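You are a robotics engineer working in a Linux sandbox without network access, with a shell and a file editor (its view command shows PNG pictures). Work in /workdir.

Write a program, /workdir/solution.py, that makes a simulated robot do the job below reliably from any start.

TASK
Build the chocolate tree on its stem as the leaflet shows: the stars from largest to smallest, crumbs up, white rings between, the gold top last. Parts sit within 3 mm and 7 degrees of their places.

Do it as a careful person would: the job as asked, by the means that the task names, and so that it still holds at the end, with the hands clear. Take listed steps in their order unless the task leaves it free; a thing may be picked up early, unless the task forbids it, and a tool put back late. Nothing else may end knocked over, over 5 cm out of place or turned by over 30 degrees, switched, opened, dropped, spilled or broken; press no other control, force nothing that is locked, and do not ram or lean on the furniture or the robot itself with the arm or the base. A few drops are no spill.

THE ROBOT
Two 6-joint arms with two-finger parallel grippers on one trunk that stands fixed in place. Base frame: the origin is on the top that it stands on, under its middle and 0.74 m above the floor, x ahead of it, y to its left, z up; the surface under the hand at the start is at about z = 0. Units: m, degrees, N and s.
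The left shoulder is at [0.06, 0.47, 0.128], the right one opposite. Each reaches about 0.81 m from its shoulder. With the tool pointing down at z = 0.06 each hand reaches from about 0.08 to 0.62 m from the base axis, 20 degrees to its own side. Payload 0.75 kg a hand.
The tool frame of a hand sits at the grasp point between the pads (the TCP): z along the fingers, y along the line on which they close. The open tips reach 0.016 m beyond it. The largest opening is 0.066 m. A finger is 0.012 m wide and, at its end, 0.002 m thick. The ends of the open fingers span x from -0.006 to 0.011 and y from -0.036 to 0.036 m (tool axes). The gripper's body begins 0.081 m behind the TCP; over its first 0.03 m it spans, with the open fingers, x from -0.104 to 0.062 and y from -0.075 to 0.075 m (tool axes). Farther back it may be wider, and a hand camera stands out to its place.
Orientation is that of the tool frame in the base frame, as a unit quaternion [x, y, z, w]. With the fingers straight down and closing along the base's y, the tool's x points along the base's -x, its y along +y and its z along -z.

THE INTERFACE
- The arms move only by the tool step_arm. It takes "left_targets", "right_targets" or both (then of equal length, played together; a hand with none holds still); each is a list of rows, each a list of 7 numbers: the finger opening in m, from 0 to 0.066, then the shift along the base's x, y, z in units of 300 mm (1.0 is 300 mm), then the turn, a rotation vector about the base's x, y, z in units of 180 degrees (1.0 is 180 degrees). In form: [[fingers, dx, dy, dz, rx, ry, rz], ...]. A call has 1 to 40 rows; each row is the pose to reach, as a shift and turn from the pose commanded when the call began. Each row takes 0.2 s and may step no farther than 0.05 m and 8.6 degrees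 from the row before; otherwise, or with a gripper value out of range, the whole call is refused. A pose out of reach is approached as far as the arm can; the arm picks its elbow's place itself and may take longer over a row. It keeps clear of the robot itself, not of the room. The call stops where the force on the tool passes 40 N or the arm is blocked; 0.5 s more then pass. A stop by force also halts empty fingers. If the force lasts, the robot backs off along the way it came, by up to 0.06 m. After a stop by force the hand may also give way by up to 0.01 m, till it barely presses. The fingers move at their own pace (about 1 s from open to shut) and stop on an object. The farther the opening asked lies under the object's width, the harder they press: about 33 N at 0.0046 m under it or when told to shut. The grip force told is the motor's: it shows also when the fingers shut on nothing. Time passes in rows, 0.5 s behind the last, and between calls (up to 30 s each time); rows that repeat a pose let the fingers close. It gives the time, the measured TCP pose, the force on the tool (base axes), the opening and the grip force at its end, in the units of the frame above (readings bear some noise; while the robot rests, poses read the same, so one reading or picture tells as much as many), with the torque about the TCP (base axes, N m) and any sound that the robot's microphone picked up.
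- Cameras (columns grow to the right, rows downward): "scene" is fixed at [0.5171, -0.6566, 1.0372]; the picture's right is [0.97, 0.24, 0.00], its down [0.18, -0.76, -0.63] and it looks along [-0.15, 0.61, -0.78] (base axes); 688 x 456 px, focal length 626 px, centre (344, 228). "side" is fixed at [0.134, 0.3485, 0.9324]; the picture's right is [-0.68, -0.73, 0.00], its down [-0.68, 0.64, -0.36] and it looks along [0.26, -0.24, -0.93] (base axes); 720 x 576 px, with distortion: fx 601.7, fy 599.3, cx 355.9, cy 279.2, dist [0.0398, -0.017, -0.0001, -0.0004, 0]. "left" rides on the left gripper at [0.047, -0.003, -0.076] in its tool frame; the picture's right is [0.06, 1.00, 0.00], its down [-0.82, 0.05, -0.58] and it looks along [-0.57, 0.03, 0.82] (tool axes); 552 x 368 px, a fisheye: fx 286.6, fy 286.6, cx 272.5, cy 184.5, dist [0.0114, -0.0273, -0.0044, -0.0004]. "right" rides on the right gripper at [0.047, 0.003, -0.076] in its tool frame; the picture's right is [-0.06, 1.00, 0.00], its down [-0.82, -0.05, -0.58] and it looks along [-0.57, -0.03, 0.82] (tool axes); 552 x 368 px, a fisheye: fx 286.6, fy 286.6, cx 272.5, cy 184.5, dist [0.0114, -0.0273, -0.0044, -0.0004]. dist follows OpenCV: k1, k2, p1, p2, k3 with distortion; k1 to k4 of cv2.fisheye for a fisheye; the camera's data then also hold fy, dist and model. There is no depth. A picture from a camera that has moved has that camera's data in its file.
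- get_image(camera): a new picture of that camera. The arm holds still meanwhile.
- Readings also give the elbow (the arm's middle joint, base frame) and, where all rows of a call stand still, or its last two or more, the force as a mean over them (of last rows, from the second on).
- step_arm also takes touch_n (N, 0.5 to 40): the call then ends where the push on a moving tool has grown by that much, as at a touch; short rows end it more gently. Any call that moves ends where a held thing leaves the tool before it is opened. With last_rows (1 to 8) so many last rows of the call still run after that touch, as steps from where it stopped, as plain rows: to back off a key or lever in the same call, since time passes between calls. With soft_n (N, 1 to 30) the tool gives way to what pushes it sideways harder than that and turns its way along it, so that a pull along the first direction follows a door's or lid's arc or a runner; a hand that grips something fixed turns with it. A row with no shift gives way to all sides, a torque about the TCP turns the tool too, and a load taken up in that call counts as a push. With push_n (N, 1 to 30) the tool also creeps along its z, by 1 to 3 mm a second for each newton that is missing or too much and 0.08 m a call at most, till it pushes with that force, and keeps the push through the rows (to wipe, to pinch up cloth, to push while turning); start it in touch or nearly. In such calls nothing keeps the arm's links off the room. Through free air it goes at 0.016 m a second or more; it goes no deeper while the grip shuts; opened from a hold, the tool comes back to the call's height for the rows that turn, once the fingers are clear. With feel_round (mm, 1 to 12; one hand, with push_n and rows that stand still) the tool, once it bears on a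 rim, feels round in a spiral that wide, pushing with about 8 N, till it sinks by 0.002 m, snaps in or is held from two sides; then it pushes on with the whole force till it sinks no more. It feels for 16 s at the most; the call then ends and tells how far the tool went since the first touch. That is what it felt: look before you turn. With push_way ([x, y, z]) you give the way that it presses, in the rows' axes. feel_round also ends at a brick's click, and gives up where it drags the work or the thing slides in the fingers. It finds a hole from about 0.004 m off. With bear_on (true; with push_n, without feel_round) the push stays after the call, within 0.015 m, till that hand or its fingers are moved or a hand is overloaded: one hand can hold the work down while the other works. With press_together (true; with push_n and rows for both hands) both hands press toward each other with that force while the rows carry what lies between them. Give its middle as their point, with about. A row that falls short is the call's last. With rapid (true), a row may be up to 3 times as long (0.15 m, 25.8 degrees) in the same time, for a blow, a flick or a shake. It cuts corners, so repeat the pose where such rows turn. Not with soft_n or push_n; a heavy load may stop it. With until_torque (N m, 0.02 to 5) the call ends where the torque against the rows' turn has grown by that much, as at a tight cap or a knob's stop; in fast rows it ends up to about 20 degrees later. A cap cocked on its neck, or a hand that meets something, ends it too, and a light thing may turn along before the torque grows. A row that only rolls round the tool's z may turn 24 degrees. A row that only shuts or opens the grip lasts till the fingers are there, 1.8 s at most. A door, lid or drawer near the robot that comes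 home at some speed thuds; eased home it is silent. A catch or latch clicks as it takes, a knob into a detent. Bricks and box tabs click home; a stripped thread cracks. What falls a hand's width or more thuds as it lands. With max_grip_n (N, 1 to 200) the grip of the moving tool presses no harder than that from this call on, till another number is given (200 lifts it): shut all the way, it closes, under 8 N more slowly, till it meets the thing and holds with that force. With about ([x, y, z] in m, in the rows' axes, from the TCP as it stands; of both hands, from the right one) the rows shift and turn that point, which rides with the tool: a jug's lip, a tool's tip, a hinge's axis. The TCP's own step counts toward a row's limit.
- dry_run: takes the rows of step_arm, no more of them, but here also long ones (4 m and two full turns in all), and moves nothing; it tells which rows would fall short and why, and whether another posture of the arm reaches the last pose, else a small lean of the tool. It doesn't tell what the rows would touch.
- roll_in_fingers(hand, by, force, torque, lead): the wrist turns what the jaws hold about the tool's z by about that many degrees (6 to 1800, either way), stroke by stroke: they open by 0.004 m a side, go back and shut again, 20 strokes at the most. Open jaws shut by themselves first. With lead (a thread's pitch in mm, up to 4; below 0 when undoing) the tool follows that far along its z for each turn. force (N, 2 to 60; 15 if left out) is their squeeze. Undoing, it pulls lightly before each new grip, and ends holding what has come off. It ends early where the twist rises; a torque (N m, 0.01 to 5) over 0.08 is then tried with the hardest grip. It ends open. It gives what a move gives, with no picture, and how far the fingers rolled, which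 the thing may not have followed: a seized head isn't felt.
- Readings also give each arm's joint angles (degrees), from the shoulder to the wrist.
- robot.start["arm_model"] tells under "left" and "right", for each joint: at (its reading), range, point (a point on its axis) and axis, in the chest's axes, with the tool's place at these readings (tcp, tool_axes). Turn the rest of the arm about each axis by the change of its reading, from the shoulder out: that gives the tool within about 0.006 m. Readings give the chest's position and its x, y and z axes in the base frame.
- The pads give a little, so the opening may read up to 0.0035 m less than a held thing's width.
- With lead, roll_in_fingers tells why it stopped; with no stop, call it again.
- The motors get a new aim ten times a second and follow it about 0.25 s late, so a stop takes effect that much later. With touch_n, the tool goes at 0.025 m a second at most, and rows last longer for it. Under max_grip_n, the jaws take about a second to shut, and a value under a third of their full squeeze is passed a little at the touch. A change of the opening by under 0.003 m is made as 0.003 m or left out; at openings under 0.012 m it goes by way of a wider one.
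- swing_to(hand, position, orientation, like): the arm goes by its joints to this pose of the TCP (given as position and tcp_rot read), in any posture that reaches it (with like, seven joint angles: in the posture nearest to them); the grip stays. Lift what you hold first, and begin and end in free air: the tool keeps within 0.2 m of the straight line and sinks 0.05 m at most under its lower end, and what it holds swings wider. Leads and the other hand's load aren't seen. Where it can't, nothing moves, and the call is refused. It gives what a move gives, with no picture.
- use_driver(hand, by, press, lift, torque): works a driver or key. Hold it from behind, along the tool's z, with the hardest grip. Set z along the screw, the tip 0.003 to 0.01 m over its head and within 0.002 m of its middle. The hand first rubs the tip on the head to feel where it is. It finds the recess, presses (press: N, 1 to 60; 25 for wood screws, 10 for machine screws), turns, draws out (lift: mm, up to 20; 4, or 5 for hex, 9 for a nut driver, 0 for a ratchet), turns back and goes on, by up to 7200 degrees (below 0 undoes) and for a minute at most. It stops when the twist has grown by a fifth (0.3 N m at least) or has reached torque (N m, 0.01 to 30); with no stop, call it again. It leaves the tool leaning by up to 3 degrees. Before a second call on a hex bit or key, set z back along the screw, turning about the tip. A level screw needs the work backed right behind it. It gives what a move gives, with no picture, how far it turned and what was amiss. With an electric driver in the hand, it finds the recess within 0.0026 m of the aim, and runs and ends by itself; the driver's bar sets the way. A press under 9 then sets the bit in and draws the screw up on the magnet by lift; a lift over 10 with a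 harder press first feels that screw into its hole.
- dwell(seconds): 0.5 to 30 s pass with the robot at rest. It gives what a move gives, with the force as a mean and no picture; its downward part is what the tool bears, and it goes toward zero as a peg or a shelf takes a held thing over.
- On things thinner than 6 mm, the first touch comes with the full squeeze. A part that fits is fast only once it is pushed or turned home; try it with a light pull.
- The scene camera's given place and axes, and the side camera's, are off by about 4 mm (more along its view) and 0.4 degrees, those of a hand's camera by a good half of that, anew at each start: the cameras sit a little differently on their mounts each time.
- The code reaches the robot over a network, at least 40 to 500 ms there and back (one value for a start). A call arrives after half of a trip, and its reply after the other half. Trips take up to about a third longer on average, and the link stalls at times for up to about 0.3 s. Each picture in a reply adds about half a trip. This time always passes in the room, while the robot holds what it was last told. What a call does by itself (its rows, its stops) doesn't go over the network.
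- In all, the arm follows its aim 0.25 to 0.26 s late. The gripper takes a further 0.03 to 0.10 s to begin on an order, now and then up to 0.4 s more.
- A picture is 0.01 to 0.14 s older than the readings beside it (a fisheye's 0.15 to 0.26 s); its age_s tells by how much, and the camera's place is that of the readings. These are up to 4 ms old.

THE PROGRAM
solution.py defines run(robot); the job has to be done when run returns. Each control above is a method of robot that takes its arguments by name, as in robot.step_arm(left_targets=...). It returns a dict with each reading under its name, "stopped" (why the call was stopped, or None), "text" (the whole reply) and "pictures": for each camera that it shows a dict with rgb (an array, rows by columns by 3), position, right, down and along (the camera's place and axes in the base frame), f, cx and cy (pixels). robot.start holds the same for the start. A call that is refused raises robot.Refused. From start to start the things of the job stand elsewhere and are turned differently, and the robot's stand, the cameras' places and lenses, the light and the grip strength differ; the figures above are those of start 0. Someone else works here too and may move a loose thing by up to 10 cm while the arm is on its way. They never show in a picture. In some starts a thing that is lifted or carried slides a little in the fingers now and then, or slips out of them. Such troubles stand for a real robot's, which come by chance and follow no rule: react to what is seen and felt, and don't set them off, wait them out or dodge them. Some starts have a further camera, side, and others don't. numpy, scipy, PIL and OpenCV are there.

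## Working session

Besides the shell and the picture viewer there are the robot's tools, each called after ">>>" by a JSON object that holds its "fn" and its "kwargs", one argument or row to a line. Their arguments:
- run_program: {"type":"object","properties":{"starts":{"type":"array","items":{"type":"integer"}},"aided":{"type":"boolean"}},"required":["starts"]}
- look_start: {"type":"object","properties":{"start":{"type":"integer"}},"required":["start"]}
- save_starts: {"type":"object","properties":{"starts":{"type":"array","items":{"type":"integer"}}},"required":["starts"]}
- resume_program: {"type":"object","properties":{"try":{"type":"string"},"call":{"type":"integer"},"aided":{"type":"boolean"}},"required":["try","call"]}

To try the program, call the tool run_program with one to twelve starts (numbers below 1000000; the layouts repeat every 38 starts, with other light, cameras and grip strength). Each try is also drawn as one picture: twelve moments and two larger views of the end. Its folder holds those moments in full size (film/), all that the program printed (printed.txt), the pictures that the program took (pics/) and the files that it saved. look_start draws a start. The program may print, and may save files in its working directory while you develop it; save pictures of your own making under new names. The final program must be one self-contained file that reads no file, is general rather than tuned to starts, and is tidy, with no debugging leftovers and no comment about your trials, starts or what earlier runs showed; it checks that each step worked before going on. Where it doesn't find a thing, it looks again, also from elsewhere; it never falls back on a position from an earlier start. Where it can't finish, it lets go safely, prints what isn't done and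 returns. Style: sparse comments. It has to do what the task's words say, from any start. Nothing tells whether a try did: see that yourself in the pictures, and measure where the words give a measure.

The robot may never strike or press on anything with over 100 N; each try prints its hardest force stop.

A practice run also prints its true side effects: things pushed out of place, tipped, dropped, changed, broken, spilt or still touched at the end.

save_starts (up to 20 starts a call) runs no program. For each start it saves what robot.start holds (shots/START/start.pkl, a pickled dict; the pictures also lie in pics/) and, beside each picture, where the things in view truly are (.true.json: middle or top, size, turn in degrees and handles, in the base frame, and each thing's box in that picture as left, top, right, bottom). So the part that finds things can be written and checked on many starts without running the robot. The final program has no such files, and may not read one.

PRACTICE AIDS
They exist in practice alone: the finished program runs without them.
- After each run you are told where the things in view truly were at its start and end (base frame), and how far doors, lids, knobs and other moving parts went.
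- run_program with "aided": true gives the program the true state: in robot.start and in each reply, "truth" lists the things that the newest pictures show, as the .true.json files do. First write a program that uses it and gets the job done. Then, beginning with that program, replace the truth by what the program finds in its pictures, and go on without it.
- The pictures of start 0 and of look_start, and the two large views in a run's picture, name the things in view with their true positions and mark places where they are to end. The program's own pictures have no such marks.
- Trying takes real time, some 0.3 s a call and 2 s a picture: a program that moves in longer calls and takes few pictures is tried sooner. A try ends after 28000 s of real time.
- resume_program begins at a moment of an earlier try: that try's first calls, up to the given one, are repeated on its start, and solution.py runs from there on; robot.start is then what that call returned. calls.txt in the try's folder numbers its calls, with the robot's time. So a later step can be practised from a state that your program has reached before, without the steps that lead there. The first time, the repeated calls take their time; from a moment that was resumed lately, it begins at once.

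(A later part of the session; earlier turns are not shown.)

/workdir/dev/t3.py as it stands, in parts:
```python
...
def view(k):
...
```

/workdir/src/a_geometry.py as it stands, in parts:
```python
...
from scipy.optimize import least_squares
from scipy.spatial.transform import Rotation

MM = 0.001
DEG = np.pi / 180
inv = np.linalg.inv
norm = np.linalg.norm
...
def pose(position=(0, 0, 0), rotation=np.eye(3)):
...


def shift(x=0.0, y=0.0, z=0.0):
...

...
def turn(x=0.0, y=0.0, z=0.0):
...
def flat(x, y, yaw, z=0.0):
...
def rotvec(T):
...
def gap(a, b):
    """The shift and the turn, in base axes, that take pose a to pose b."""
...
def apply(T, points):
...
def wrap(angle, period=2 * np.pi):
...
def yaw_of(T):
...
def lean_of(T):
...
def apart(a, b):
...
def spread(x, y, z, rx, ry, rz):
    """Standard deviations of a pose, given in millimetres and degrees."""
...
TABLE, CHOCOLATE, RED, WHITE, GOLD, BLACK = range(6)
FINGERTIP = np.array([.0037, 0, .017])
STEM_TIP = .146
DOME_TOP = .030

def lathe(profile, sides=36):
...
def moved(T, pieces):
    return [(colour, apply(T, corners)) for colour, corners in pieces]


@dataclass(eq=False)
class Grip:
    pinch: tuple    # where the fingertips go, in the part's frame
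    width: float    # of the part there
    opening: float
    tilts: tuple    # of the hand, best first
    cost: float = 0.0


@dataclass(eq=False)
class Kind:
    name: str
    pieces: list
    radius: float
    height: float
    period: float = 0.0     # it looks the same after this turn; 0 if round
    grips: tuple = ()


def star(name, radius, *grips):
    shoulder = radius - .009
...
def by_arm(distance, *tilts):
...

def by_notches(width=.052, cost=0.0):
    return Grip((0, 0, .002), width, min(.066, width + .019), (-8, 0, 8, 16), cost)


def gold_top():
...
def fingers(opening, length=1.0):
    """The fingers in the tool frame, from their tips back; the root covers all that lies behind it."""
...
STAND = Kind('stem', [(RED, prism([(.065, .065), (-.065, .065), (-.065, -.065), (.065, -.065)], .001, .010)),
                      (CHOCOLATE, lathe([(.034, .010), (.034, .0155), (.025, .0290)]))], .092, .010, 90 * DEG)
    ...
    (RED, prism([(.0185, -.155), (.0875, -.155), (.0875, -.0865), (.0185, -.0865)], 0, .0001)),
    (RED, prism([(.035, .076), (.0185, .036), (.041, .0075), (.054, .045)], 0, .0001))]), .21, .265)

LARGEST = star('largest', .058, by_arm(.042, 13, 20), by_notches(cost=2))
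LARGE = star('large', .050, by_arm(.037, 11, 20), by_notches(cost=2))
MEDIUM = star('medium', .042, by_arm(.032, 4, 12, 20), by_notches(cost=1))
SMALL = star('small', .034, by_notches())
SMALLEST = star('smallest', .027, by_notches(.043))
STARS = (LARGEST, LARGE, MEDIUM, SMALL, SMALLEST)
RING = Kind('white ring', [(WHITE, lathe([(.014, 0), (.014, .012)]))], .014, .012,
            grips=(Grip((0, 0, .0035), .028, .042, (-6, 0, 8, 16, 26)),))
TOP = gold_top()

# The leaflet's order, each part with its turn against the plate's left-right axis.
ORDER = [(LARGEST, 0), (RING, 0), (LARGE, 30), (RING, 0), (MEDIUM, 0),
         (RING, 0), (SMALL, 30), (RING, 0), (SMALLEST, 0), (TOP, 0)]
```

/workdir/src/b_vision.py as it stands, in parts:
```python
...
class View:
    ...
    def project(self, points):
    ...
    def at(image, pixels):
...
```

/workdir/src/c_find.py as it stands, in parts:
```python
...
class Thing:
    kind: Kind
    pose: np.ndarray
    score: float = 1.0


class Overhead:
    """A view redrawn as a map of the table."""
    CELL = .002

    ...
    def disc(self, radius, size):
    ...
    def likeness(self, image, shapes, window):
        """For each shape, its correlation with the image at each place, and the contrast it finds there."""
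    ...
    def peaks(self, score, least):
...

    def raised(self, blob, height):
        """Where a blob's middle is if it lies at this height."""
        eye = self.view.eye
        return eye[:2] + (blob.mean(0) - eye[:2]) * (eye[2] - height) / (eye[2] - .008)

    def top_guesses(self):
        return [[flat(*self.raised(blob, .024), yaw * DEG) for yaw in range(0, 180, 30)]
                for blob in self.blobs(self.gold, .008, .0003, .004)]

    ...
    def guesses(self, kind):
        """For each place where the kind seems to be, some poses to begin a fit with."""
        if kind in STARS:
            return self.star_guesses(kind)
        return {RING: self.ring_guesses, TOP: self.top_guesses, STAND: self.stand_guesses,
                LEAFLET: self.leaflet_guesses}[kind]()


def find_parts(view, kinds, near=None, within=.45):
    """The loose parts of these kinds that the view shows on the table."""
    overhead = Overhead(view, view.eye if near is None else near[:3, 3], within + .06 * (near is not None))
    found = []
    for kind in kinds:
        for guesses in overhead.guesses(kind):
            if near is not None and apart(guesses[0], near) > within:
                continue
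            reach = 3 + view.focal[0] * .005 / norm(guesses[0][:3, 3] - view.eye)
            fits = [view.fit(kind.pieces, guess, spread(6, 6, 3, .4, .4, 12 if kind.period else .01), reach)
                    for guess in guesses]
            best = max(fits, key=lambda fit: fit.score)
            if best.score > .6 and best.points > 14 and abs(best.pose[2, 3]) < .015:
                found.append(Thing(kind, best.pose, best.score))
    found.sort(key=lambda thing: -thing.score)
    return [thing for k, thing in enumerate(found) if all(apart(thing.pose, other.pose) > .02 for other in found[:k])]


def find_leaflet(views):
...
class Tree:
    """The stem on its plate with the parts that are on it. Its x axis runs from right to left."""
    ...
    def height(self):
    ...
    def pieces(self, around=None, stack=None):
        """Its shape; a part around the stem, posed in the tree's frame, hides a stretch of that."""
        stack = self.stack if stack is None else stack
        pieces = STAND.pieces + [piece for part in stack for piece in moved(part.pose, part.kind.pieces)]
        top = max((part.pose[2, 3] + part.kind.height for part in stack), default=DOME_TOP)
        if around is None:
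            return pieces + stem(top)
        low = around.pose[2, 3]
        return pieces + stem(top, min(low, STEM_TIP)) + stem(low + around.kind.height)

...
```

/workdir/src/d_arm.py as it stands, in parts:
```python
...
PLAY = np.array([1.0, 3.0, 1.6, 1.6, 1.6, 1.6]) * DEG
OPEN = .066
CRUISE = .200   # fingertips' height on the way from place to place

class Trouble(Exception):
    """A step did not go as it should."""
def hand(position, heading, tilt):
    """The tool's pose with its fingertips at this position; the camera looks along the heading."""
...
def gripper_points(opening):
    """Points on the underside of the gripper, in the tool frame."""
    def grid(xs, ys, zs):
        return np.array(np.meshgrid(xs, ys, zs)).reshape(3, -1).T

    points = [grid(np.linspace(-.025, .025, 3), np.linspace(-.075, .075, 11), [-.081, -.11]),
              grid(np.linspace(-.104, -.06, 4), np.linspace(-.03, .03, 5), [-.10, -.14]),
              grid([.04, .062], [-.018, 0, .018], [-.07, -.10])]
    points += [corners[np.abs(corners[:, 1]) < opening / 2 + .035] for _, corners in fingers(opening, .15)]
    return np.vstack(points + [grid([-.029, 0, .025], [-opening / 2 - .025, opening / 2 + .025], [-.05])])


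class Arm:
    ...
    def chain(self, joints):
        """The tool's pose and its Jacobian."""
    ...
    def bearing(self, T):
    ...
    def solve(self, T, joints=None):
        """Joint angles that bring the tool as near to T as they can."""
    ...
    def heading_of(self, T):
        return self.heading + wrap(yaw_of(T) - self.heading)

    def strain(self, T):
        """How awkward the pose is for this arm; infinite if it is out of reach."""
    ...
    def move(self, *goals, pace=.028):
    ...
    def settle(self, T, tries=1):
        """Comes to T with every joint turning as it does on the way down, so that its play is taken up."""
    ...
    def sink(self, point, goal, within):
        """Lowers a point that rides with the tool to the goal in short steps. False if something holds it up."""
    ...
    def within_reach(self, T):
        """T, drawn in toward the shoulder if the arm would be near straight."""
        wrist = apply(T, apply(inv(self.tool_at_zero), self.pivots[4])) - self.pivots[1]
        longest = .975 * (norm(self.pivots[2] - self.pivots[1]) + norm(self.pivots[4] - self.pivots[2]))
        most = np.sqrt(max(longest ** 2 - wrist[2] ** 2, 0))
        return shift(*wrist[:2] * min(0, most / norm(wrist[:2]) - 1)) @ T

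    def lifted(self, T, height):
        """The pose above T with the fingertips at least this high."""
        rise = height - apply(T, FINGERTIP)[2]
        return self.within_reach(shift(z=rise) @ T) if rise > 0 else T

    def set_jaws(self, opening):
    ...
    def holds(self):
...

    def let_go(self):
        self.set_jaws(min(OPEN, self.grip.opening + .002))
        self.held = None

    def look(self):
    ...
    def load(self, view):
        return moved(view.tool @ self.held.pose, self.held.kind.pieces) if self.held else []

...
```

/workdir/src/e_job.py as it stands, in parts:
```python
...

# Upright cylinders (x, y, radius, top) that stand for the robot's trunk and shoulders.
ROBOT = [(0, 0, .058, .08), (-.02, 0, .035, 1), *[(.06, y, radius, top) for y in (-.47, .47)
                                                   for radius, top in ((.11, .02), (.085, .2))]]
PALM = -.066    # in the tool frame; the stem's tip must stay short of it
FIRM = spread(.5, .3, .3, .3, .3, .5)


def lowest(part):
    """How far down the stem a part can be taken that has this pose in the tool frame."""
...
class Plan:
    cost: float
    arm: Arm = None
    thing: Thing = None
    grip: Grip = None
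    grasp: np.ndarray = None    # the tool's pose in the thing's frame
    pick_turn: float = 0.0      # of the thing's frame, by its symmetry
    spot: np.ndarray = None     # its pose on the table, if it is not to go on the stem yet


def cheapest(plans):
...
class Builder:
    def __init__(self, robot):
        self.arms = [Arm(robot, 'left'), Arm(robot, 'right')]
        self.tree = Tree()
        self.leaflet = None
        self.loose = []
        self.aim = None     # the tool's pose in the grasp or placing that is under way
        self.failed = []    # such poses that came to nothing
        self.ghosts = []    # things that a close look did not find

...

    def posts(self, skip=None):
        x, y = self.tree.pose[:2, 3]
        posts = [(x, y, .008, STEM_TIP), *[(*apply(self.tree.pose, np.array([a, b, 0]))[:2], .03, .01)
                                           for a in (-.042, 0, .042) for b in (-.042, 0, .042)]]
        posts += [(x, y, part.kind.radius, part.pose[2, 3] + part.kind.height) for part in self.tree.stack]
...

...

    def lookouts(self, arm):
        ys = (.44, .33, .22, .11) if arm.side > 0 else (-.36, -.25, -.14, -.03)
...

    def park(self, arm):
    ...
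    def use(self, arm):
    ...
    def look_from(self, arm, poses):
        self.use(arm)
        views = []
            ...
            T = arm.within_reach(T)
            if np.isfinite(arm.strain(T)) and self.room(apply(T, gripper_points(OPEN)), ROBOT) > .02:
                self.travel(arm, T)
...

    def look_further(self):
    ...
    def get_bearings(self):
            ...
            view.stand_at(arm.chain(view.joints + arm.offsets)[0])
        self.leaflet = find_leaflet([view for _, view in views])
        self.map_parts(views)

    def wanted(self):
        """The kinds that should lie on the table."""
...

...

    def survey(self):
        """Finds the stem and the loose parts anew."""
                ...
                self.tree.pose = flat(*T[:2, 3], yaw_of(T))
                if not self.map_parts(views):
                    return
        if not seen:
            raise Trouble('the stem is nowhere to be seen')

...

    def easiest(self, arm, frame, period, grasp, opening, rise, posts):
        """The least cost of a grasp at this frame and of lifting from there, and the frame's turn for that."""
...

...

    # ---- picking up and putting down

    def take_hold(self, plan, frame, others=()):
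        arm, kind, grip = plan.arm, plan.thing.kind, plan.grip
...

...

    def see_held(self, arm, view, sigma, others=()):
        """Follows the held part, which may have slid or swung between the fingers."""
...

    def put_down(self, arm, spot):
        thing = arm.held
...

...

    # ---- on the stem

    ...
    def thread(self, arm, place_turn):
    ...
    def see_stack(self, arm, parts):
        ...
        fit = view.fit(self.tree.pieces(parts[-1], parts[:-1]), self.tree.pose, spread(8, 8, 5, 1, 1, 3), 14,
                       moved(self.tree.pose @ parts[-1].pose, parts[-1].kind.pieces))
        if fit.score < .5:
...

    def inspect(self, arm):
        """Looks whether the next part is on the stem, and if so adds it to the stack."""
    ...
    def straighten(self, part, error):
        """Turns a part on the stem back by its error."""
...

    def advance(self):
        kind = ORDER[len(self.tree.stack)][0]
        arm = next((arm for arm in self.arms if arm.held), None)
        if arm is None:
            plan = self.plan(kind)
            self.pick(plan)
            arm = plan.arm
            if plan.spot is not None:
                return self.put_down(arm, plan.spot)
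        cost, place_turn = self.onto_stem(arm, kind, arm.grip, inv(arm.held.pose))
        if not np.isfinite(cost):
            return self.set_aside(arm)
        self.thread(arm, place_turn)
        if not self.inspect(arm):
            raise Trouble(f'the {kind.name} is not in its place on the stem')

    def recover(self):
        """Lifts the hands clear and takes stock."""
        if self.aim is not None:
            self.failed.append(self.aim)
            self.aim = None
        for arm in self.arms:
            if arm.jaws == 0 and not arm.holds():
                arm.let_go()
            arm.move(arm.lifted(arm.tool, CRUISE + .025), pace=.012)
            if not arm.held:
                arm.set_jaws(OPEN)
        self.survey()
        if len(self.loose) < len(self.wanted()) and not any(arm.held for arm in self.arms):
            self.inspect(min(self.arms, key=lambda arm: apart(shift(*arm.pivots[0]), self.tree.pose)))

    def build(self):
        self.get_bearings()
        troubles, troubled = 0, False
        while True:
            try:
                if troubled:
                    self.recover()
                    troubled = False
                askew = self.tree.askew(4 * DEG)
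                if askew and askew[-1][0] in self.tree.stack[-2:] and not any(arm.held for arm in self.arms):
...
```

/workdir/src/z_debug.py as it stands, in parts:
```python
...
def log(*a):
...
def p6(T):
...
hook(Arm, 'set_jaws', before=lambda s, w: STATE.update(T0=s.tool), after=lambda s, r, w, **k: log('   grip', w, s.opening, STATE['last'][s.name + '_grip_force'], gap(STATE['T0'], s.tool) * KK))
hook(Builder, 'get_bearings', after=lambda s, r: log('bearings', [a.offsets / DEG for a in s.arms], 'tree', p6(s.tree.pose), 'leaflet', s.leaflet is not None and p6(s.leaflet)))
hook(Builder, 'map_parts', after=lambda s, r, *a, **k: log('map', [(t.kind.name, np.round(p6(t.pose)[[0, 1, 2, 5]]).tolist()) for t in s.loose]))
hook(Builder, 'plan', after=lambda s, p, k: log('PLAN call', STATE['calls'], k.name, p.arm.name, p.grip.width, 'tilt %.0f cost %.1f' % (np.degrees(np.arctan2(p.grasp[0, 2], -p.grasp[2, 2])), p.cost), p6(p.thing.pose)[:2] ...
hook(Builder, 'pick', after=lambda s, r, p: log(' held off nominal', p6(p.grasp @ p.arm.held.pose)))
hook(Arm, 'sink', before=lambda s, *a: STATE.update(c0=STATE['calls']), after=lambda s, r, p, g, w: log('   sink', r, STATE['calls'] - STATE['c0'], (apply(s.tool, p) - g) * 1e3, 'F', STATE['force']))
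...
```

```bash
cd /workdir; rm -rf dev/src_011; cp -r src dev/src_011; python3 - <<'E'
import re
def edit(path, pairs):
    s=open(path).read()
    for a,b in pairs:
        assert s.count(a)==1,(path,s.count(a),a)
        s=s.replace(a,b)
    open(path,'w').write(s)

edit('src/a_geometry.py',[
("from scipy.spatial.transform import Rotation\n","from scipy.spatial import ConvexHull\nfrom scipy.spatial.transform import Rotation\n"),
('''    return [(colour, apply(T, corners)) for colour, corners in pieces]
''','''    return [(colour, apply(T, corners)) for colour, corners in pieces]


def corners_of(pieces):
    return np.vstack([corners for _, corners in pieces])


class Obstacles:
    def __init__(self, pieces):
        planes = [np.unique(ConvexHull(corners).equations.round(5), axis=0) for _, corners in pieces]
        self.planes, self.firsts = np.vstack(planes), np.cumsum([0, *map(len, planes[:-1])])

    def room(self, points):
        """How far the points stay clear of the pieces, at least."""
        return np.maximum.reduceat(self.planes[:, :3] @ points.T + self.planes[:, 3:], self.firsts).min()
'''),
('''    grips: tuple = ()

''','''    grips: tuple = ()
    swing: float = 0.0      # of a fallen part: the turn about -y from which it settles right way up

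'''),
('''def by_notches(width=.052, cost=0.0):
    return Grip((0, 0, .002), width, min(.066, width + .019), (-8, 0, 8, 16), cost)
''','''def by_notches(width, cost=0.0):
    return Grip((0, 0, .002), width, min(OPEN, width + .019), (-8, 0, 8, 16), cost)


def fallen(kind, swing, pinch, width, opening, lying=np.eye(4), period=60):
    pieces = moved(lying, kind.pieces)
    corners = corners_of(pieces)
    return Kind(kind.name, pieces, norm(corners[:, :2], axis=1).max(), corners[:, 2].max(), period * DEG,
                (Grip(pinch, width, opening, (-32, -24)),), swing * DEG)
'''),
("FINGERTIP = np.array([.0037, 0, .017])\n","FINGERTIP = np.array([.0037, 0, .017])\nOPEN = .066\n"),
('''.0075), (.054, .045)], 0, .0001))]), .21, .265)
''','''.0075), (.054, .045)], 0, .0001))]), .21, .265)
LEAFLET_BULK = [(WHITE, np.array([(x, y, z) for y in (-.213, .213)
                                  for x, z in ((-.004, 0), (.133, .268), (.2, .268), (.2, 0))]))]
TRUNK_AND_SHOULDERS = [(BLACK, lathe([(radius, 0), (radius, top)], 16) + (x, y, 0)) for x, y, radius, top in (
    (0, 0, .058, .08), (-.02, 0, .035, 1), (.06, .47, .11, .02), (.06, .47, .085, .2),
    (.06, -.47, .11, .02), (.06, -.47, .085, .2))]
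'''),
("by_arm(.042, 13, 20), by_notches(cost=2)","by_arm(.042, 13, 20), by_notches(.056, 2)"),
("by_arm(.037, 11, 20), by_notches(cost=2)","by_arm(.037, 11, 20), by_notches(.056, 2)"),
("by_arm(.032, 4, 12, 20), by_notches(cost=1)","by_arm(.032, 4, 12, 20), by_notches(.056, 2)"),
(".034, by_notches())",".034, by_notches(.052))"),
('''TOP = gold_top()
''','''TOP = gold_top()

FALLEN = {LARGEST: fallen(LARGEST, 122, (.040, 0, .004), .016, .028),
          LARGE: fallen(LARGE, 122, (.034, 0, .004), .016, .028),
          MEDIUM: fallen(MEDIUM, 120, (.029, 0, .004), .016, .026),
          SMALL: fallen(SMALL, 112, (.013, 0, .004), .058, OPEN),
          SMALLEST: fallen(SMALLEST, 112, (.010, 0, .004), .046, .062),
          RING: fallen(RING, 70, (-.001, 0, .011), .028, .042, shift(-.006, 0, .014) @ turn(y=90 * DEG), 180),
          TOP: fallen(TOP, 88, (-.012, 0, .009), .023, .044, shift(-.020, 0, .0135) @ turn(y=100 * DEG), 360)}
'''),
])

edit('src/c_find.py',[
('''    def raised(self, blob, height):''','''    def fallen_ring_guesses(self):
        (like, step), = self.likeness(self.cream, [self.disc(.011, .026)], self.disc(.026, .026))
        return [[flat(*self.raised(self.points[cell][None, :2], .014), yaw * DEG) for yaw in range(0, 180, 30)]
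                for cell in self.peaks(np.where(step > .04, like, 0), .5)]

    def raised(self, blob, height):'''),
('''    def top_guesses(self):
        return [[flat(*self.raised(blob, .024), yaw * DEG) for yaw in range(0, 180, 30)]
''','''    def top_guesses(self, kind):
        return [[flat(*self.raised(blob, kind.height / 2), yaw) for yaw in np.arange(0, kind.period - DEG, 30 * DEG)]
'''),
('''        return {RING: self.ring_guesses, TOP: self.top_guesses, STAND: self.stand_guesses,
''','''        if kind in (TOP, FALLEN[TOP]):
            return self.top_guesses(kind)
        return {RING: self.ring_guesses, FALLEN[RING]: self.fallen_ring_guesses, STAND: self.stand_guesses,
'''),
('''def find_parts(view, kinds, near=None, within=.45):
    """The loose parts of these kinds that the view shows on the table."""
    overhead = Overhead(view, view.eye if near is None else near[:3, 3], within + .06 * (near is not None))
    found = []
    for kind in kinds:
        for guesses in overhead.guesses(kind):
            if near is not None and apart(guesses[0], near) > within:
                continue
            reach = 3 + view.focal[0] * .005 / norm(guesses[0][:3, 3] - view.eye)
            fits = [view.fit(kind.pieces, guess, spread(6, 6, 3, .4, .4, 12 if kind.period else .01), reach)
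                    for guess in guesses]
            best = max(fits, key=lambda fit: fit.score)
            if best.score > .6 and best.points > 14 and abs(best.pose[2, 3]) < .015:
                found.append(Thing(kind, best.pose, best.score))
''','''def shows_crumbs(view, kind, T):
    """Whether a star has green specks on its arms; too close a view to tell counts as yes."""
    along, across = np.meshgrid(np.arange(.012, kind.radius - .005, .0007), np.arange(-.005, .005, .0007))
    arm = np.c_[along.ravel(), across.ravel(), np.full(along.size, kind.height)]
    pixels = view.project(np.vstack([apply(T @ turn(z=k * 60 * DEG), arm) for k in range(6)]))
    clear = view.at(view.blocked, pixels) == 0
    if clear.mean() < .6 or norm(T[:3, 3] - view.eye) > .24:
        return True
    green = view.at(cv2.GaussianBlur(view.rgb, (0, 0), .9), pixels[clear]) @ (-.5, 1, -.5)
    return np.percentile(green, 98) - np.median(green) > .04


def find_parts(view, kinds, middle, half, others):
    """The loose parts of these kinds, fallen or not, that the view shows in a square about the middle."""
    overhead = Overhead(view, middle, half)
    found = []
    for kind in [*kinds, *(FALLEN[kind] for kind in kinds if kind not in STARS)]:
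        for guesses in overhead.guesses(kind):
            reach = 3 + view.focal[0] * .005 / norm(guesses[0][:3, 3] - view.eye)
            nearby = [piece for piece in others if norm(piece[1].mean(0) - guesses[0][:3, 3]) < .11 + kind.radius]
            yaw = 12 if kind.period else .01
            best = max((view.fit(kind.pieces, guess, spread(6, 6, 3, .4, .4, yaw), reach, nearby) for guess in guesses),
                       key=lambda fit: fit.score)
            if .3 < best.score < .8:
                aslant = view.fit(kind.pieces, best.pose, spread(6, 6, 8, 12, 12, yaw), reach, nearby)
                if aslant.score > best.score + .2 and lean_of(aslant.pose) < 35 * DEG:
                    best = aslant
            if best.score > .6 and best.points > 14 and -.015 < best.pose[2, 3] < .03:
                flipped = kind in STARS and not shows_crumbs(view, kind, best.pose)
                found.append(Thing(FALLEN[kind] if flipped else kind, best.pose, best.score))
'''),
('''    score: float = 1.0

''','''    score: float = 1.0

    def pieces(self):
        return moved(self.pose, self.kind.pieces)

'''),
("for piece in moved(part.pose, part.kind.pieces)]","for piece in part.pieces()]"),
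])

edit('src/d_arm.py',[
("OPEN = .066\nCRUISE = .200   # fingertips' height on the way from place to place","CRUISE = .200   # height of the hand's underside on the way from place to place"),
('''    """Points on the underside of the gripper, in the tool frame."""''','''    """Points on the fingers and on the gripper's body, in the tool frame."""'''),
('''              grid([.04, .062], [-.018, 0, .018], [-.07, -.10])]
    points += [corners[np.abs(corners[:, 1]) < opening / 2 + .035] for _, corners in fingers(opening, .15)]
    return np.vstack(points + [grid([-.029, 0, .025], [-opening / 2 - .025, opening / 2 + .025], [-.05])])
''','''              grid([.04, .062], [-.018, 0, .018], [-.07, -.10]),
              grid([-.04, 0, .04], [-.04, 0, .04], [-.14, -.18, -.22])]
    for t in (0, .07, .15, .25, .4, .55, .7, .87):
        sides = opening / 2 + np.array([0, .003 + .026 * t])
        points.append(grid([-.0011 - .0275 * t, .0085 + .016 * t], [*sides, *-sides], [.017 - .077 * t]))
    return np.vstack(points)
'''),
('''        return self.heading + wrap(yaw_of(T) - self.heading)
''','''        return self.bearing(T) + wrap(yaw_of(T) - self.bearing(T))

    def wrist(self, T):
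        return apply(T @ inv(self.tool_at_zero), self.pivots[4])

    def forearm(self, T):
        upper_arm = self.chain(np.r_[self.solve(T)[:2], self.zero[2:]])[0] @ inv(self.tool_at_zero)
        return np.linspace(apply(upper_arm, self.pivots[2]), self.wrist(T), 12)

    def outline(self):
        """Points on the hand and on what it holds, in the tool frame."""
        return np.vstack([gripper_points(OPEN), *([corners_of(self.held.pieces())] if self.held else [])])
'''),
("wrist = apply(T, apply(inv(self.tool_at_zero), self.pivots[4])) - self.pivots[1]","wrist = self.wrist(T) - self.pivots[1]"),
('''        """The pose above T with the fingertips at least this high."""
        rise = height - apply(T, FINGERTIP)[2]
''','''        """The pose above T with the hand and its load at least this high."""
        rise = height - apply(T, self.outline())[:, 2].min()
'''),
("return moved(view.tool @ self.held.pose, self.held.kind.pieces) if self.held else []","return moved(view.tool, self.held.pieces()) if self.held else []"),
])

s=open('src/e_job.py').read()
def between(a,b,new):
    global s
    i=s.index(a); j=s.index(b,i) if b else len(s)
    s=s[:i]+new+s[j:]
between("# Upright cylinders","PALM =","ROBOT = Obstacles(TRUNK_AND_SHOULDERS)\n")
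between("@dataclass\nclass Plan","@dataclass\nclass Plan",'''def tipped(kind, grip, grasp):
    """The pose, over the spot where it is to lie, in which a fallen part is let go."""
    T = turn(y=-kind.swing) @ shift(*np.negative(grip.pinch))
    part, tool = apply(T, corners_of(kind.pieces)), apply(T @ grasp, gripper_points(grip.opening))
    body = tool[norm(tool, axis=1) > .05]
    return shift(z=-min(part[:, 2].min(), body[:, 2].min() - .012)) @ T


''')
between("    def posts(self","    def lookouts",'''    def tree_pieces(self):
        return moved(self.tree.pose, self.tree.pieces())

    def obstacles(self, skip=None):
        loose = [piece for thing in self.loose if thing is not skip for piece in thing.pieces()]
        return Obstacles(TRUNK_AND_SHOULDERS + self.leaflet + self.tree_pieces() + loose)

    def travel(self, arm, T):
        """Up, across over all things and round the leaflet, and down to T."""
        above = arm.within_reach(shift(z=.015) @ T)
        start, end = arm.lifted(arm.tool, CRUISE), arm.lifted(above, CRUISE)
        way, detour = arm.way(start, end, .03), []
        if self.leaflet:
            leaflet, points = Obstacles(self.leaflet), arm.outline()
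            for back in (0, .05, .1, .15):
                middle = shift(x=-back) @ way[(len(way) - 1) // 2]
                if all(leaflet.room(apply(T, points)) > .02 for T in arm.way(start, middle, .03) + arm.way(middle, end, .03)):
                    detour = [middle] if back else []
                    break
        arm.move(start, *detour, end, above)
        arm.settle(T)

''')
s=s.replace("self.leaflet = None\n","self.leaflet = []   # its bulk\n")
s=s.replace("self.room(apply(T, gripper_points(OPEN)), ROBOT) > .02","ROBOT.room(apply(T, arm.outline())) > .02")
s=s.replace("        self.leaflet = find_leaflet([view for _, view in views])\n        self.map_parts(views)\n",
"        if not self.map_leaflet(views):\n            views += self.look_further()\n            self.map_leaflet(views)\n        self.map_parts(views)\n")
between("    def wanted(self)","    def survey(self)",'''    def map_leaflet(self, views):
        T = find_leaflet([view for _, view in views])
        if T is not None:
            self.leaflet = moved(T, LEAFLET_BULK)
        return T is not None

    def holder(self):
        return next((arm for arm in self.arms if arm.held), None)

    def wanted(self):
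        """The kinds that should lie on the table."""
        return [kind for kind, _ in ORDER[len(self.tree.stack) + bool(self.holder()):]]

    def parts_in(self, view, middle, half):
        found = find_parts(view, list(dict.fromkeys(self.wanted())), middle, half, self.tree_pieces())
        return [thing for thing in found
                if apart(thing.pose, self.tree.pose) > .04 and ROBOT.room(thing.pose[None, :3, 3] + (0, 0, .01)) > 0]

    def map_parts(self, views):
        """Lets the views vote on where the loose parts are. True if they show all of them well."""
        def same(a, b):
            return a.kind.name == b.kind.name and apart(a.pose, b.pose) < .018

        def votes(group):
            doubt = 1 + 9 * sum(same(group[0], ghost) for ghost in self.ghosts)
            return sum(thing.score - .55 for thing in group) / doubt

        groups = []
        for thing in [thing for _, view in views for thing in self.parts_in(view, view.eye, .36)]:
            group = next((group for group in groups if same(group[0], thing)), None)
            if group:
                group.append(thing)
            else:
                groups.append([thing])
        self.loose, names, sure = [], [kind.name for kind in self.wanted()], True
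        for group in sorted(groups, key=votes, reverse=True):
            best = max(group, key=lambda thing: thing.score)
            if best.kind.name in names and all(apart(best.pose, other.pose) > .02 for other in self.loose):
                names.remove(best.kind.name)
                self.loose.append(best)
                sure = sure and votes(group) > .28
        return sure and not names

    def look_closely(self, arm, target):
        """Brings the map up to date around the target. True if things lie about as it had them."""
        pairs = [(new, old) for new in self.parts_in(arm.look(), target.pose[:3, 3], .18)
                 for old in self.loose if new.kind.name == old.kind.name]
        matched, same = [], True
        for new, old in sorted(pairs, key=lambda pair: apart(pair[0].pose, pair[1].pose)):
            away, twisted = apart(new.pose, old.pose), yaw_of(inv(new.pose) @ old.pose)
            if new in matched or old in matched or new.score < (.6 if old is target and away < .03 else .8):
                continue
            matched += [new, old]
            T = new.pose @ turn(z=twisted - (wrap(twisted, new.kind.period) if new.kind.period else 0))
            change = abs(rotvec(T @ inv(old.pose)))
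            same &= away < .025 and (old is not target or new.kind is old.kind and all(change < np.radians([6, 6, 15])))
            old.kind, old.pose = new.kind, T
        if target not in matched:
            self.ghosts.append(target)
            raise Trouble(f'the {target.kind.name} is no longer in its place')
        return same

''')
s=s.replace('''                if not self.map_parts(views):
                    return
''','''                self.map_leaflet(views)
                if self.map_parts(views):
                    return
''')
between("    def easiest(self","    # ---- picking up",'''    def easiest(self, arm, frame, period, grasp, opening, rise, obstacles):
        """The least cost of a grasp at this frame and of lifting from there, and the frame's turn for that."""
        best, points = (np.inf, 0.0), gripper_points(opening)
        tools = [(angle, frame @ turn(z=angle) @ grasp) for angle in np.arange(0, 359 * DEG, period or 20 * DEG)]
        for roll, angle, T in sorted((abs(arm.heading_of(T) - arm.bearing(T)), angle, T) for angle, T in tools):
            if (roll / (100 * DEG)) ** 2 > min(best[0], 2.3):
                break
            lift = (arm.lifted(T, CRUISE) - T)[:3, 3]
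            room = min(obstacles.room(apply(T, points) + t * lift) for t in (0, .1, .25, .5))
            cost = (max(0, .025 - room) / .008) ** 2
            cost += 2 * sum(norm(gap(T, other) / spread(25, 25, 25, 6, 6, 25)) < 1 for other in self.failed)
            if room > 0 and cost + (roll / (100 * DEG)) ** 2 < best[0] and obstacles.room(arm.forearm(T)) > .05:
                best = min(best, (cost + max(arm.strain(T), arm.strain(shift(z=rise) @ T)), angle))
        return best

    def onto_stem(self, arm, kind, grip, grasp):
        seat = self.tree.pose @ self.tree.seat()
        if kind.swing or lowest(inv(grasp)) > self.tree.height() + .024:
            return np.inf, 0.0
        return self.easiest(arm, seat, kind.period, grasp, grip.opening, STEM_TIP + .025 - seat[2, 3], ROBOT)

    def onto_table(self, arm, kind, grip, grasp, spot, obstacles):
        """The cost of setting a part down at this spot, right way up, and its pose as it is let go."""
        release = tipped(kind, grip, grasp) if kind.swing else np.eye(4)
        cost, angle = self.easiest(arm, spot, 0 if kind.swing else kind.period, release @ grasp, grip.opening, .05, obstacles)
        return cost, spot @ turn(z=angle) @ release

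    def best_plan(self, thing, obstacles, spot=None):
        """The easiest way to take the thing to the stem, or to a spot on the table."""
        kind, best = thing.kind, Plan(np.inf)
        for arm, grip in product(self.arms, kind.grips):
            for rank, tilt in enumerate(grip.tilts):
                grasp, release = hand(grip.pinch, 0, tilt * DEG), None
                cost = grip.cost + rank * (1 + (spot is None and tilt > 0 and not grip.pinch[0])) / 2
                if cost < best.cost and spot is None:
                    cost += self.onto_stem(arm, kind, grip, grasp)[0]
                elif cost < best.cost:
                    place, release = self.onto_table(arm, kind, grip, grasp, spot, obstacles)
                    cost += place
                if cost < best.cost:
                    pick, pick_turn = self.easiest(arm, thing.pose, kind.period, grasp, grip.opening, .07, obstacles)
                    best = cheapest([best, Plan(cost + pick, arm, thing, grip, grasp, pick_turn, release)])
        return best

    def free_spots(self, kind, obstacles):
        """Clear places on the table, those first that both arms reach best."""
        spots, rim = [], lathe([(0, .005), (kind.radius / 2, .005), (kind.radius, .005)], 12)
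        for x, y in product(np.arange(.11, .46, .02), np.arange(-.3, .31, .02)):
            room = obstacles.room(rim + (x, y, 0))
            far = max(norm(arm.pivots[0, :2] - (x, y)) for arm in self.arms)
            if room > .02:
                spots.append((far + 2 * max(0, .05 - room) + max(0, .15 - apart(shift(x, y), self.tree.pose)), x, y))
        chosen = []
        for _, x, y in sorted(spots):
            if all(apart(shift(x, y), other) > .05 for other in chosen):
                chosen.append(shift(x, y))
        return [T @ turn(z=sum(arm.bearing(T) for arm in self.arms) / 2 + 90 * DEG) for T in chosen]

    def relay_plans(self, thing, kind):
        """An arm sets the thing down, right way up, where it can be taken to the stem with more ease."""
        obstacles = self.obstacles(thing)
        for spot in self.free_spots(kind, obstacles)[:16 if thing.kind.swing else 4]:
            plan = self.best_plan(thing, obstacles, spot)
            if np.isfinite(plan.cost):
                plan.cost += self.best_plan(Thing(kind, spot), obstacles).cost + 2
                yield plan

    def plan(self, kind):
        things = [thing for thing in self.loose if thing.kind.name == kind.name]
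        if not things:
            raise Trouble(f'the {kind.name} is nowhere to be seen')
        best = cheapest(self.best_plan(thing, self.obstacles(thing)) for thing in things)
        if best.cost > 4:
            best = cheapest([best, *(plan for thing in things for plan in self.relay_plans(thing, kind))])
        if not np.isfinite(best.cost):
            raise Trouble(f'the {kind.name} is out of reach')
        return best

''')
s=s.replace("    spot: np.ndarray = None     # its pose on the table, if it is not to go on the stem yet","    release: np.ndarray = None  # its pose as it is set down, if it is not to go on the stem yet")
between("    def take_hold(self","    def see_held",'''    def take_hold(self, plan, frame, others):
        arm, kind, grip = plan.arm, plan.thing.kind, plan.grip
        hover = shift(*frame[:3, 2] * (kind.height - grip.pinch[2] + .010))
        lean = 3 if kind.swing or lean_of(frame) > 3 * DEG else .3
        arm.move(shift(z=.015) @ hover @ frame @ plan.grasp)
        for attempt in range(5):
            arm.settle(hover @ frame @ plan.grasp, 2)
            fit = arm.look().fit(kind.pieces, frame, spread(4, 4, 3, lean, lean, 4 if kind.period else .01), 12, others)
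            if fit.score < .5:
                raise Trouble(f'the {kind.name} is no longer in its place')
            frame = fit.pose
            off = gap(arm.tool, hover @ frame @ plan.grasp)
            if abs(off[2]) > .012:
                raise Trouble(f'the hand does not get down to the {kind.name}')
            if norm(off[:2]) < .0012 + .0003 * attempt and norm(off[3:]) < (1.2 + lean) * DEG:
                break
        arm.set_jaws(grip.opening)
        if not arm.sink(FINGERTIP, apply(frame, np.array(grip.pinch)), .001):
            raise Trouble(f'the hand does not get down to the {kind.name}')
        arm.held, arm.grip = Thing(kind, inv(arm.tool) @ frame), grip
        arm.set_jaws(0.0)
        if not arm.holds():
            raise Trouble(f'the fingers did not close on the {kind.name}')

    def pick(self, plan):
        """False if a close look calls for a new plan."""
        arm, thing = plan.arm, plan.thing
        self.use(arm)
        arm.jaws, self.aim = OPEN, thing.pose @ turn(z=plan.pick_turn) @ plan.grasp
        self.travel(arm, shift(z=.07) @ self.aim)
        if not self.look_closely(arm, thing):
            return False
        beside = self.tree_pieces() if apart(thing.pose, self.tree.pose) < STAND.radius + thing.kind.radius else []
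        self.take_hold(plan, thing.pose @ turn(z=plan.pick_turn), beside)
        self.loose.remove(thing)
        arm.move(shift(z=.04) @ arm.tool, pace=.012)
        self.see_held(arm, arm.look(), spread(2, 2, 1, 1, 1, 3))
        return True

''')
between("    def put_down(self","    # ---- on the stem",'''    def put_down(self, arm, release):
        part = arm.held
        self.aim = release @ inv(part.pose)
        self.travel(arm, shift(z=.025) @ self.aim)
        if not part.kind.swing:
            self.see_held(arm, arm.look(), FIRM)
        arm.sink(part.pose[:3, 3], release[:3, 3], .0015)
        T = arm.tool @ part.pose
        place = apply(arm.tool, FINGERTIP) if part.kind.swing else T[:3, 3]
        arm.let_go(OPEN if part.kind.swing else None)
        self.loose.append(Thing(self.wanted()[0], flat(*place[:2], yaw_of(T))))
        arm.move(arm.within_reach(shift(z=.05) @ arm.tool), pace=.01)

    def set_aside(self, arm):
        kind, obstacles = arm.held.kind, self.obstacles()
        options = [self.onto_table(arm, kind, arm.grip, inv(arm.held.pose), spot, obstacles)
                   for spot in self.free_spots(kind, obstacles)[:16]]
        cost, release = min(options, key=lambda option: option[0], default=(np.inf, None))
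        if not np.isfinite(cost):
            raise Trouble(f'there is no room to set the {kind.name} down')
        self.put_down(arm, release)

''')
s=s.replace("moved(self.tree.pose @ parts[-1].pose, parts[-1].kind.pieces))","moved(self.tree.pose, parts[-1].pieces()))")
between("    def advance(self",None,'''    def advance(self):
        """Takes the next part a stage further: to the stem, or to a better place on the table."""
        arm = self.holder()
        if arm is None:
            plan = self.plan(self.wanted()[0])
            arm = plan.arm
            if not self.pick(plan):
                return
            if plan.release is not None:
                return self.put_down(arm, plan.release)
        kind = arm.held.kind
        cost, place_turn = self.onto_stem(arm, kind, arm.grip, inv(arm.held.pose))
        if not np.isfinite(cost):
            return self.set_aside(arm)
        self.thread(arm, place_turn)
        if not self.inspect(arm):
            raise Trouble(f'the {kind.name} is not in its place on the stem')

    def lift_hands(self):
        for arm in self.arms:
            if arm.jaws == 0 and not arm.holds():
                arm.let_go()
            arm.move(arm.lifted(arm.tool, CRUISE + .025), pace=.012)
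            if not arm.held:
                arm.set_jaws(OPEN)

    def recover(self):
        """Lifts the hands clear and takes stock."""
        if self.aim is not None:
            self.failed.append(self.aim)
            self.aim = None
        self.lift_hands()
        if not self.oriented:
            return
        self.survey()
        if len(self.loose) < len(self.wanted()) and not self.holder():
            self.inspect(min(self.arms, key=lambda arm: apart(shift(*arm.pivots[0]), self.tree.pose)))

    def build(self):
        """Returns the trouble that ended the work, if any."""
        trouble, steps, straightened = None, [], []
        while steps.count(len(self.tree.stack)) < PATIENCE:
            steps.append(len(self.tree.stack))
            try:
                if trouble:
                    self.recover()
                    trouble = None
                askew = [(part, error) for part, error in self.tree.askew(4 * DEG)
                         if part in self.tree.stack[-2:] and straightened.count(part) < 3]
                if not self.oriented:
                    self.get_bearings()
                elif askew and not self.holder():
                    straightened.append(askew[-1][0])
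                    self.straighten(*askew[-1])
                elif len(self.tree.stack) < len(ORDER):
                    self.advance()
                else:
                    break
            except Trouble as error:
                trouble = error
        return trouble

    def withdraw(self):
        """Sets down whatever is held and takes both hands out of the way."""
        for _ in range(3):
            try:
                self.lift_hands()
                if self.holder():
                    self.set_aside(self.holder())
                for arm in self.arms:
                    self.park(arm)
                return
            except Trouble as trouble:
                print(f'While withdrawing, {trouble}.')


def run(robot):
    builder = Builder(robot)
    trouble = builder.build()
    builder.withdraw()
    left = [kind.name for kind, _ in ORDER[len(builder.tree.stack):]]
    if left:
        print('Not on the stem:', ', '.join(left) + (f' ({trouble}).' if trouble else '.'))
    for part, error in builder.tree.askew(7 * DEG):
        print(f'Not straight: the {part.kind.name} is turned by {error / DEG:.0f} degrees.')
''')
s=s.replace("        self.tree = Tree()\n","        self.tree = Tree()\n        self.oriented = False\n")
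s=s.replace("            self.map_leaflet(views)\n        self.map_parts(views)\n","            self.map_leaflet(views)\n        self.map_parts(views)\n        self.oriented = True\n")
s=s.replace("FIRM = spread(.5, .3, .3, .3, .3, .5)\n","FIRM = spread(.5, .3, .3, .3, .3, .5)\nPATIENCE = 14   # steps spent on one part at most\n")
open('src/e_job.py','w').write(s)
edit('src/d_arm.py',[('''    def let_go(self):
        self.set_jaws(min(OPEN, self.grip.opening + .002))''','''    def let_go(self, opening=None):
        self.set_jaws(opening or min(OPEN, self.grip.opening + .002))''')])
edit('src/z_debug.py',[
("s.leaflet is not None and p6(s.leaflet)","s.leaflet and s.leaflet[0][1][[0, 4], :2].ravel() * 1e3"),
("[(t.kind.name, np.round(p6(t.pose)[[0, 1, 2, 5]]).tolist()) for t in s.loose]","[(t.kind.name + '*' * bool(t.kind.swing), np.round(p6(t.pose)[[0, 1, 2, 5]]).tolist()) for t in s.loose]"),
("p.spot is not None and p6(p.spot)[:2]","p.release is not None and p6(p.release), 'FALLEN' * bool(p.thing.kind.swing)"),
("lambda s, r, p: log(' held off nominal', p6(p.grasp @ p.arm.held.pose))","lambda s, r, p: log(' held off nominal', p6(p.grasp @ p.arm.held.pose)) if r else log('REPLAN', p.thing.kind.swing, p6(p.thing.pose))"),
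])
E
cd dev; ./build.sh; sed -i 's/b.leaflet=flat(\(.*\))@shift(x=-.096)/b.leaflet=moved(flat(\1)@shift(x=-.096),LEAFLET_BULK)/; s/p.spot/p.release/g' t5.py; cat t5.py | tail -12;  (timeout 560 python3 t5.py 0 > o0.txt 2>&1 &) ; timeout 560 python3 t5.py 1 > o1.txt 2>&1; sleep 5; cat o0.txt o1.txt
```

```text
1480 ../solution.py
    b=Builder(R(load(s))); TH=things(truth(s)); t0=time.time()
    T=[T for k,T in TH if k is STAND][0]; b.tree.pose=flat(*T[:2,3],90*DEG+wrap(yaw_of(T)-90*DEG,90*DEG))
    b.loose=[Thing(k,T) for k,T in TH if k is not STAND]; out=[]
    lf=[t for t in truth(s) if 'leaflet' in t['name']][0]; b.leaflet=moved(flat(*lf['centre'][:2],(lf['yaw']+90)*DEG)@shift(x=-.096),LEAFLET_BULK)
    while len(b.tree.stack)<10 and len(out)<20:
        kind=ORDER[len(b.tree.stack)][0]
        try: p=b.plan(kind)
        except Trouble as e: out.append('XX'); b.tree.stack.append(Thing(kind,b.tree.seat())); continue
        out.append('%s%d:%.1f%s'%(p.arm.name[0],round(np.degrees(np.arctan2(p.grasp[0,2],-p.grasp[2,2]))),p.cost,'' if p.release is None else '>'))
        if p.release is None: b.loose.remove(p.thing); b.tree.stack.append(Thing(kind,b.tree.seat()))
        else: p.thing.pose=p.release
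    print(s,' '.join(out),'%.0fs'%(time.time()-t0),flush=True)
0 l13:0.3 l-6:0.0 l11:0.0 l-6:0.1 l4:0.1 r-6:2.3> l-6:0.0 r-8:2.6> l-8:0.0 r16:3.7> l-6:0.0 l-8:0.1 r-8:2.2> l-8:0.2 46s
2 r13:0.2 l-6:0.0 r11:0.1 l-6:0.1 l4:1.0 r-6:0.2 r-8:0.0 r-6:0.8 l-8:0.1 r-8:0.7 5s
4 r13:0.1 r-6:0.0 r11:0.1 r-6:0.0 l4:0.6 r-6:0.7 r-8:0.1 l16:3.0 l16:3.2 r-8:0.2 12s
6 l13:0.4 l-6:0.0 l11:0.0 l-6:0.0 l-8:2.0 l0:0.5 r-8:2.6> l-8:0.3 l8:2.8 l-8:0.0 r8:3.7> l-8:0.1 9s
8 l13:0.3 l-6:0.1 l11:0.1 l-6:0.1 l4:0.3 r8:2.9 r8:2.8 r16:3.2 l0:1.8 r16:3.2 10s
10 l13:0.5 l-6:0.0 l11:0.2 l-6:0.1 l4:0.8 l0:1.6 r-8:2.2> l-8:0.0 r-6:2.7> l-6:0.0 l-8:0.4 l0:0.8 14s
12 l13:0.2 r-6:0.0 r11:0.2 r-6:0.6 l-8:2.0 l-6:0.7 r-8:0.0 l0:2.0 l-8:0.7 r-8:0.3 6s
14 l13:0.3 l-6:0.1 r11:0.0 r-6:0.5 l4:1.0 r-6:0.5 r0:0.7 l-6:1.1 l-8:0.4 r0:1.1 6s
16 l13:0.5 l-6:0.0 r11:0.1 l-6:0.1 l4:0.4 r8:2.4 r8:2.4 r8:2.5 l-8:0.1 r-8:2.7> l-8:0.2 9s
18 l13:0.4 l-6:0.0 l11:0.5 l-6:0.6 l4:0.8 l8:2.6 r-8:2.1> l-8:0.0 r-6:2.0> l-6:0.0 l-8:0.6 r-8:2.2> l-8:0.1 18s
20 l13:0.4 l-6:0.1 l11:0.2 l-6:0.4 l-8:2.1 l8:2.0 l8:2.0 l16:3.9 l-8:0.1 r-8:2.2> l-8:0.1 11s
22 l13:0.4 l-6:0.0 r11:0.1 l-6:0.0 l-8:2.1 r0:1.3 r0:1.2 r8:2.3 l-8:0.1 r8:2.5 6s
24 l13:0.3 l-6:0.0 l11:0.1 l-6:0.0 l-8:2.0 l0:0.6 r-8:2.1> l-8:0.0 l16:3.0 l-8:0.1 r8:3.2> l-8:0.0 12s
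26 r13:0.2 r-6:0.0 r11:0.0 r-6:0.3 l12:0.8 r16:3.0 r-8:0.0 l16:3.4 l16:3.7 r-8:0.3 12s
28 l13:0.5 l-6:0.0 l11:0.2 l-6:1.2 l-8:2.1 l0:1.9 r-8:2.1> l-8:0.0 l16:3.9 l-8:0.1 r-8:2.8> l-8:0.1 11s
30 l13:0.4 l-6:0.0 r11:0.4 l-6:0.2 l4:1.4 l-6:1.4 r-8:1.6 r-6:1.7 l-8:0.3 r8:3.2 6s
1 l13:0.2 l-6:0.0 l11:0.1 l-6:0.9 l4:1.7 l8:2.0 l16:3.5 l16:3.7 l-8:0.3 r8:3.5> l-8:0.3 13s
3 r13:0.3 r-6:0.2 r11:0.3 l0:0.5 l4:0.6 l-6:1.1 r-8:0.1 r0:1.5 l0:0.6 r-8:0.2 8s
5 l13:0.5 l-6:0.4 l11:0.0 r16:3.3 l-8:2.9 r16:3.3 r16:3.5 l16:3.3 l0:0.7 r-8:2.9> l0:0.7 15s
7 r13:0.1 r-6:0.1 r11:0.1 r-6:0.5 l12:0.9 l16:3.2 r-8:0.2 l16:3.2 l16:3.6 r-8:0.8 13s
9 l13:0.3 r-6:0.4 r11:0.1 r0:0.6 l4:0.2 l0:0.7 r-8:0.5 l0:2.9 l0:0.7 r0:0.9 7s
11 r13:0.2 r-6:0.0 r11:0.2 r-6:0.0 l4:2.2 l-6:0.1 r-8:0.1 l-6:0.1 l0:0.7 r-8:0.2 4s
13 l13:0.2 r-6:0.0 r11:0.1 l-6:0.0 l4:0.2 r-6:0.1 r-8:0.1 l-6:0.2 l-8:0.0 r-8:0.3 5s
15 l13:0.4 l-6:0.0 l11:0.0 l0:1.6 l4:0.2 r16:3.4 r16:3.8 l16:3.7 l-8:0.1 r16:3.6 9s
17 l13:0.3 r0:1.4 r11:0.1 l8:2.2 l4:0.2 l8:2.0 r0:1.3 r8:2.4 l8:2.3 r8:3.3 12s
19 l13:0.3 l-6:0.0 r11:0.3 r-6:0.0 l4:0.0 l-6:0.2 r-8:0.1 r-6:0.5 l-8:0.1 r0:1.1 6s
21 l13:0.4 l-6:0.1 l11:0.0 l-6:2.6 l-8:2.1 r-6:2.0> l-6:0.0 r-8:2.3> l-8:0.0 r-6:2.0> l-6:0.0 l-8:0.1 r-8:2.4> l-8:0.1 33s
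23 l13:0.5 l-6:0.0 l11:0.2 l-6:0.0 l4:1.4 r8:2.5 r8:2.5 r8:3.0 l-8:0.1 r-8:2.8> l-8:0.1 9s
25 l13:0.2 r-6:0.0 r11:0.1 l-6:0.0 l4:1.6 l-6:0.0 r-8:0.0 r-6:0.0 l-8:0.0 r-8:0.2 3s
27 l13:0.4 l-6:0.0 l11:0.7 l-6:0.7 l4:0.2 l16:3.5 r-8:2.7> l-8:0.3 r-6:2.0> l-6:0.0 l-8:0.0 l-8:3.6 19s
29 l13:1.2 l-6:0.0 l11:0.0 l-6:0.1 l-8:2.1 l-6:0.1 l16:3.7 l16:3.0 l-8:0.3 r-8:2.2> l-8:0.1 8s
31 r13:0.2 l-6:0.1 r11:0.1 l0:0.6 l-8:2.1 r8:2.9 r8:2.8 r8:2.8 l-8:0.1 r16:3.5 9s
33 l13:0.5 l-6:0.0 l11:0.0 l-6:0.1 l-8:2.1 l-6:0.2 r16:3.6 r16:3.7 l-8:0.1 r16:3.5 7s
35 l13:0.2 l-6:0.2 r11:0.3 r-6:0.2 l4:1.8 r-6:0.5 r-8:0.8 r0:1.1 l-8:0.3 r-8:0.6 7s
37 l13:0.2 l-6:0.0 l11:0.0 l-6:0.0 l4:0.1 r8:2.0 r-8:1.8 r8:2.0 l-8:0.1 r8:2.4 7s
```

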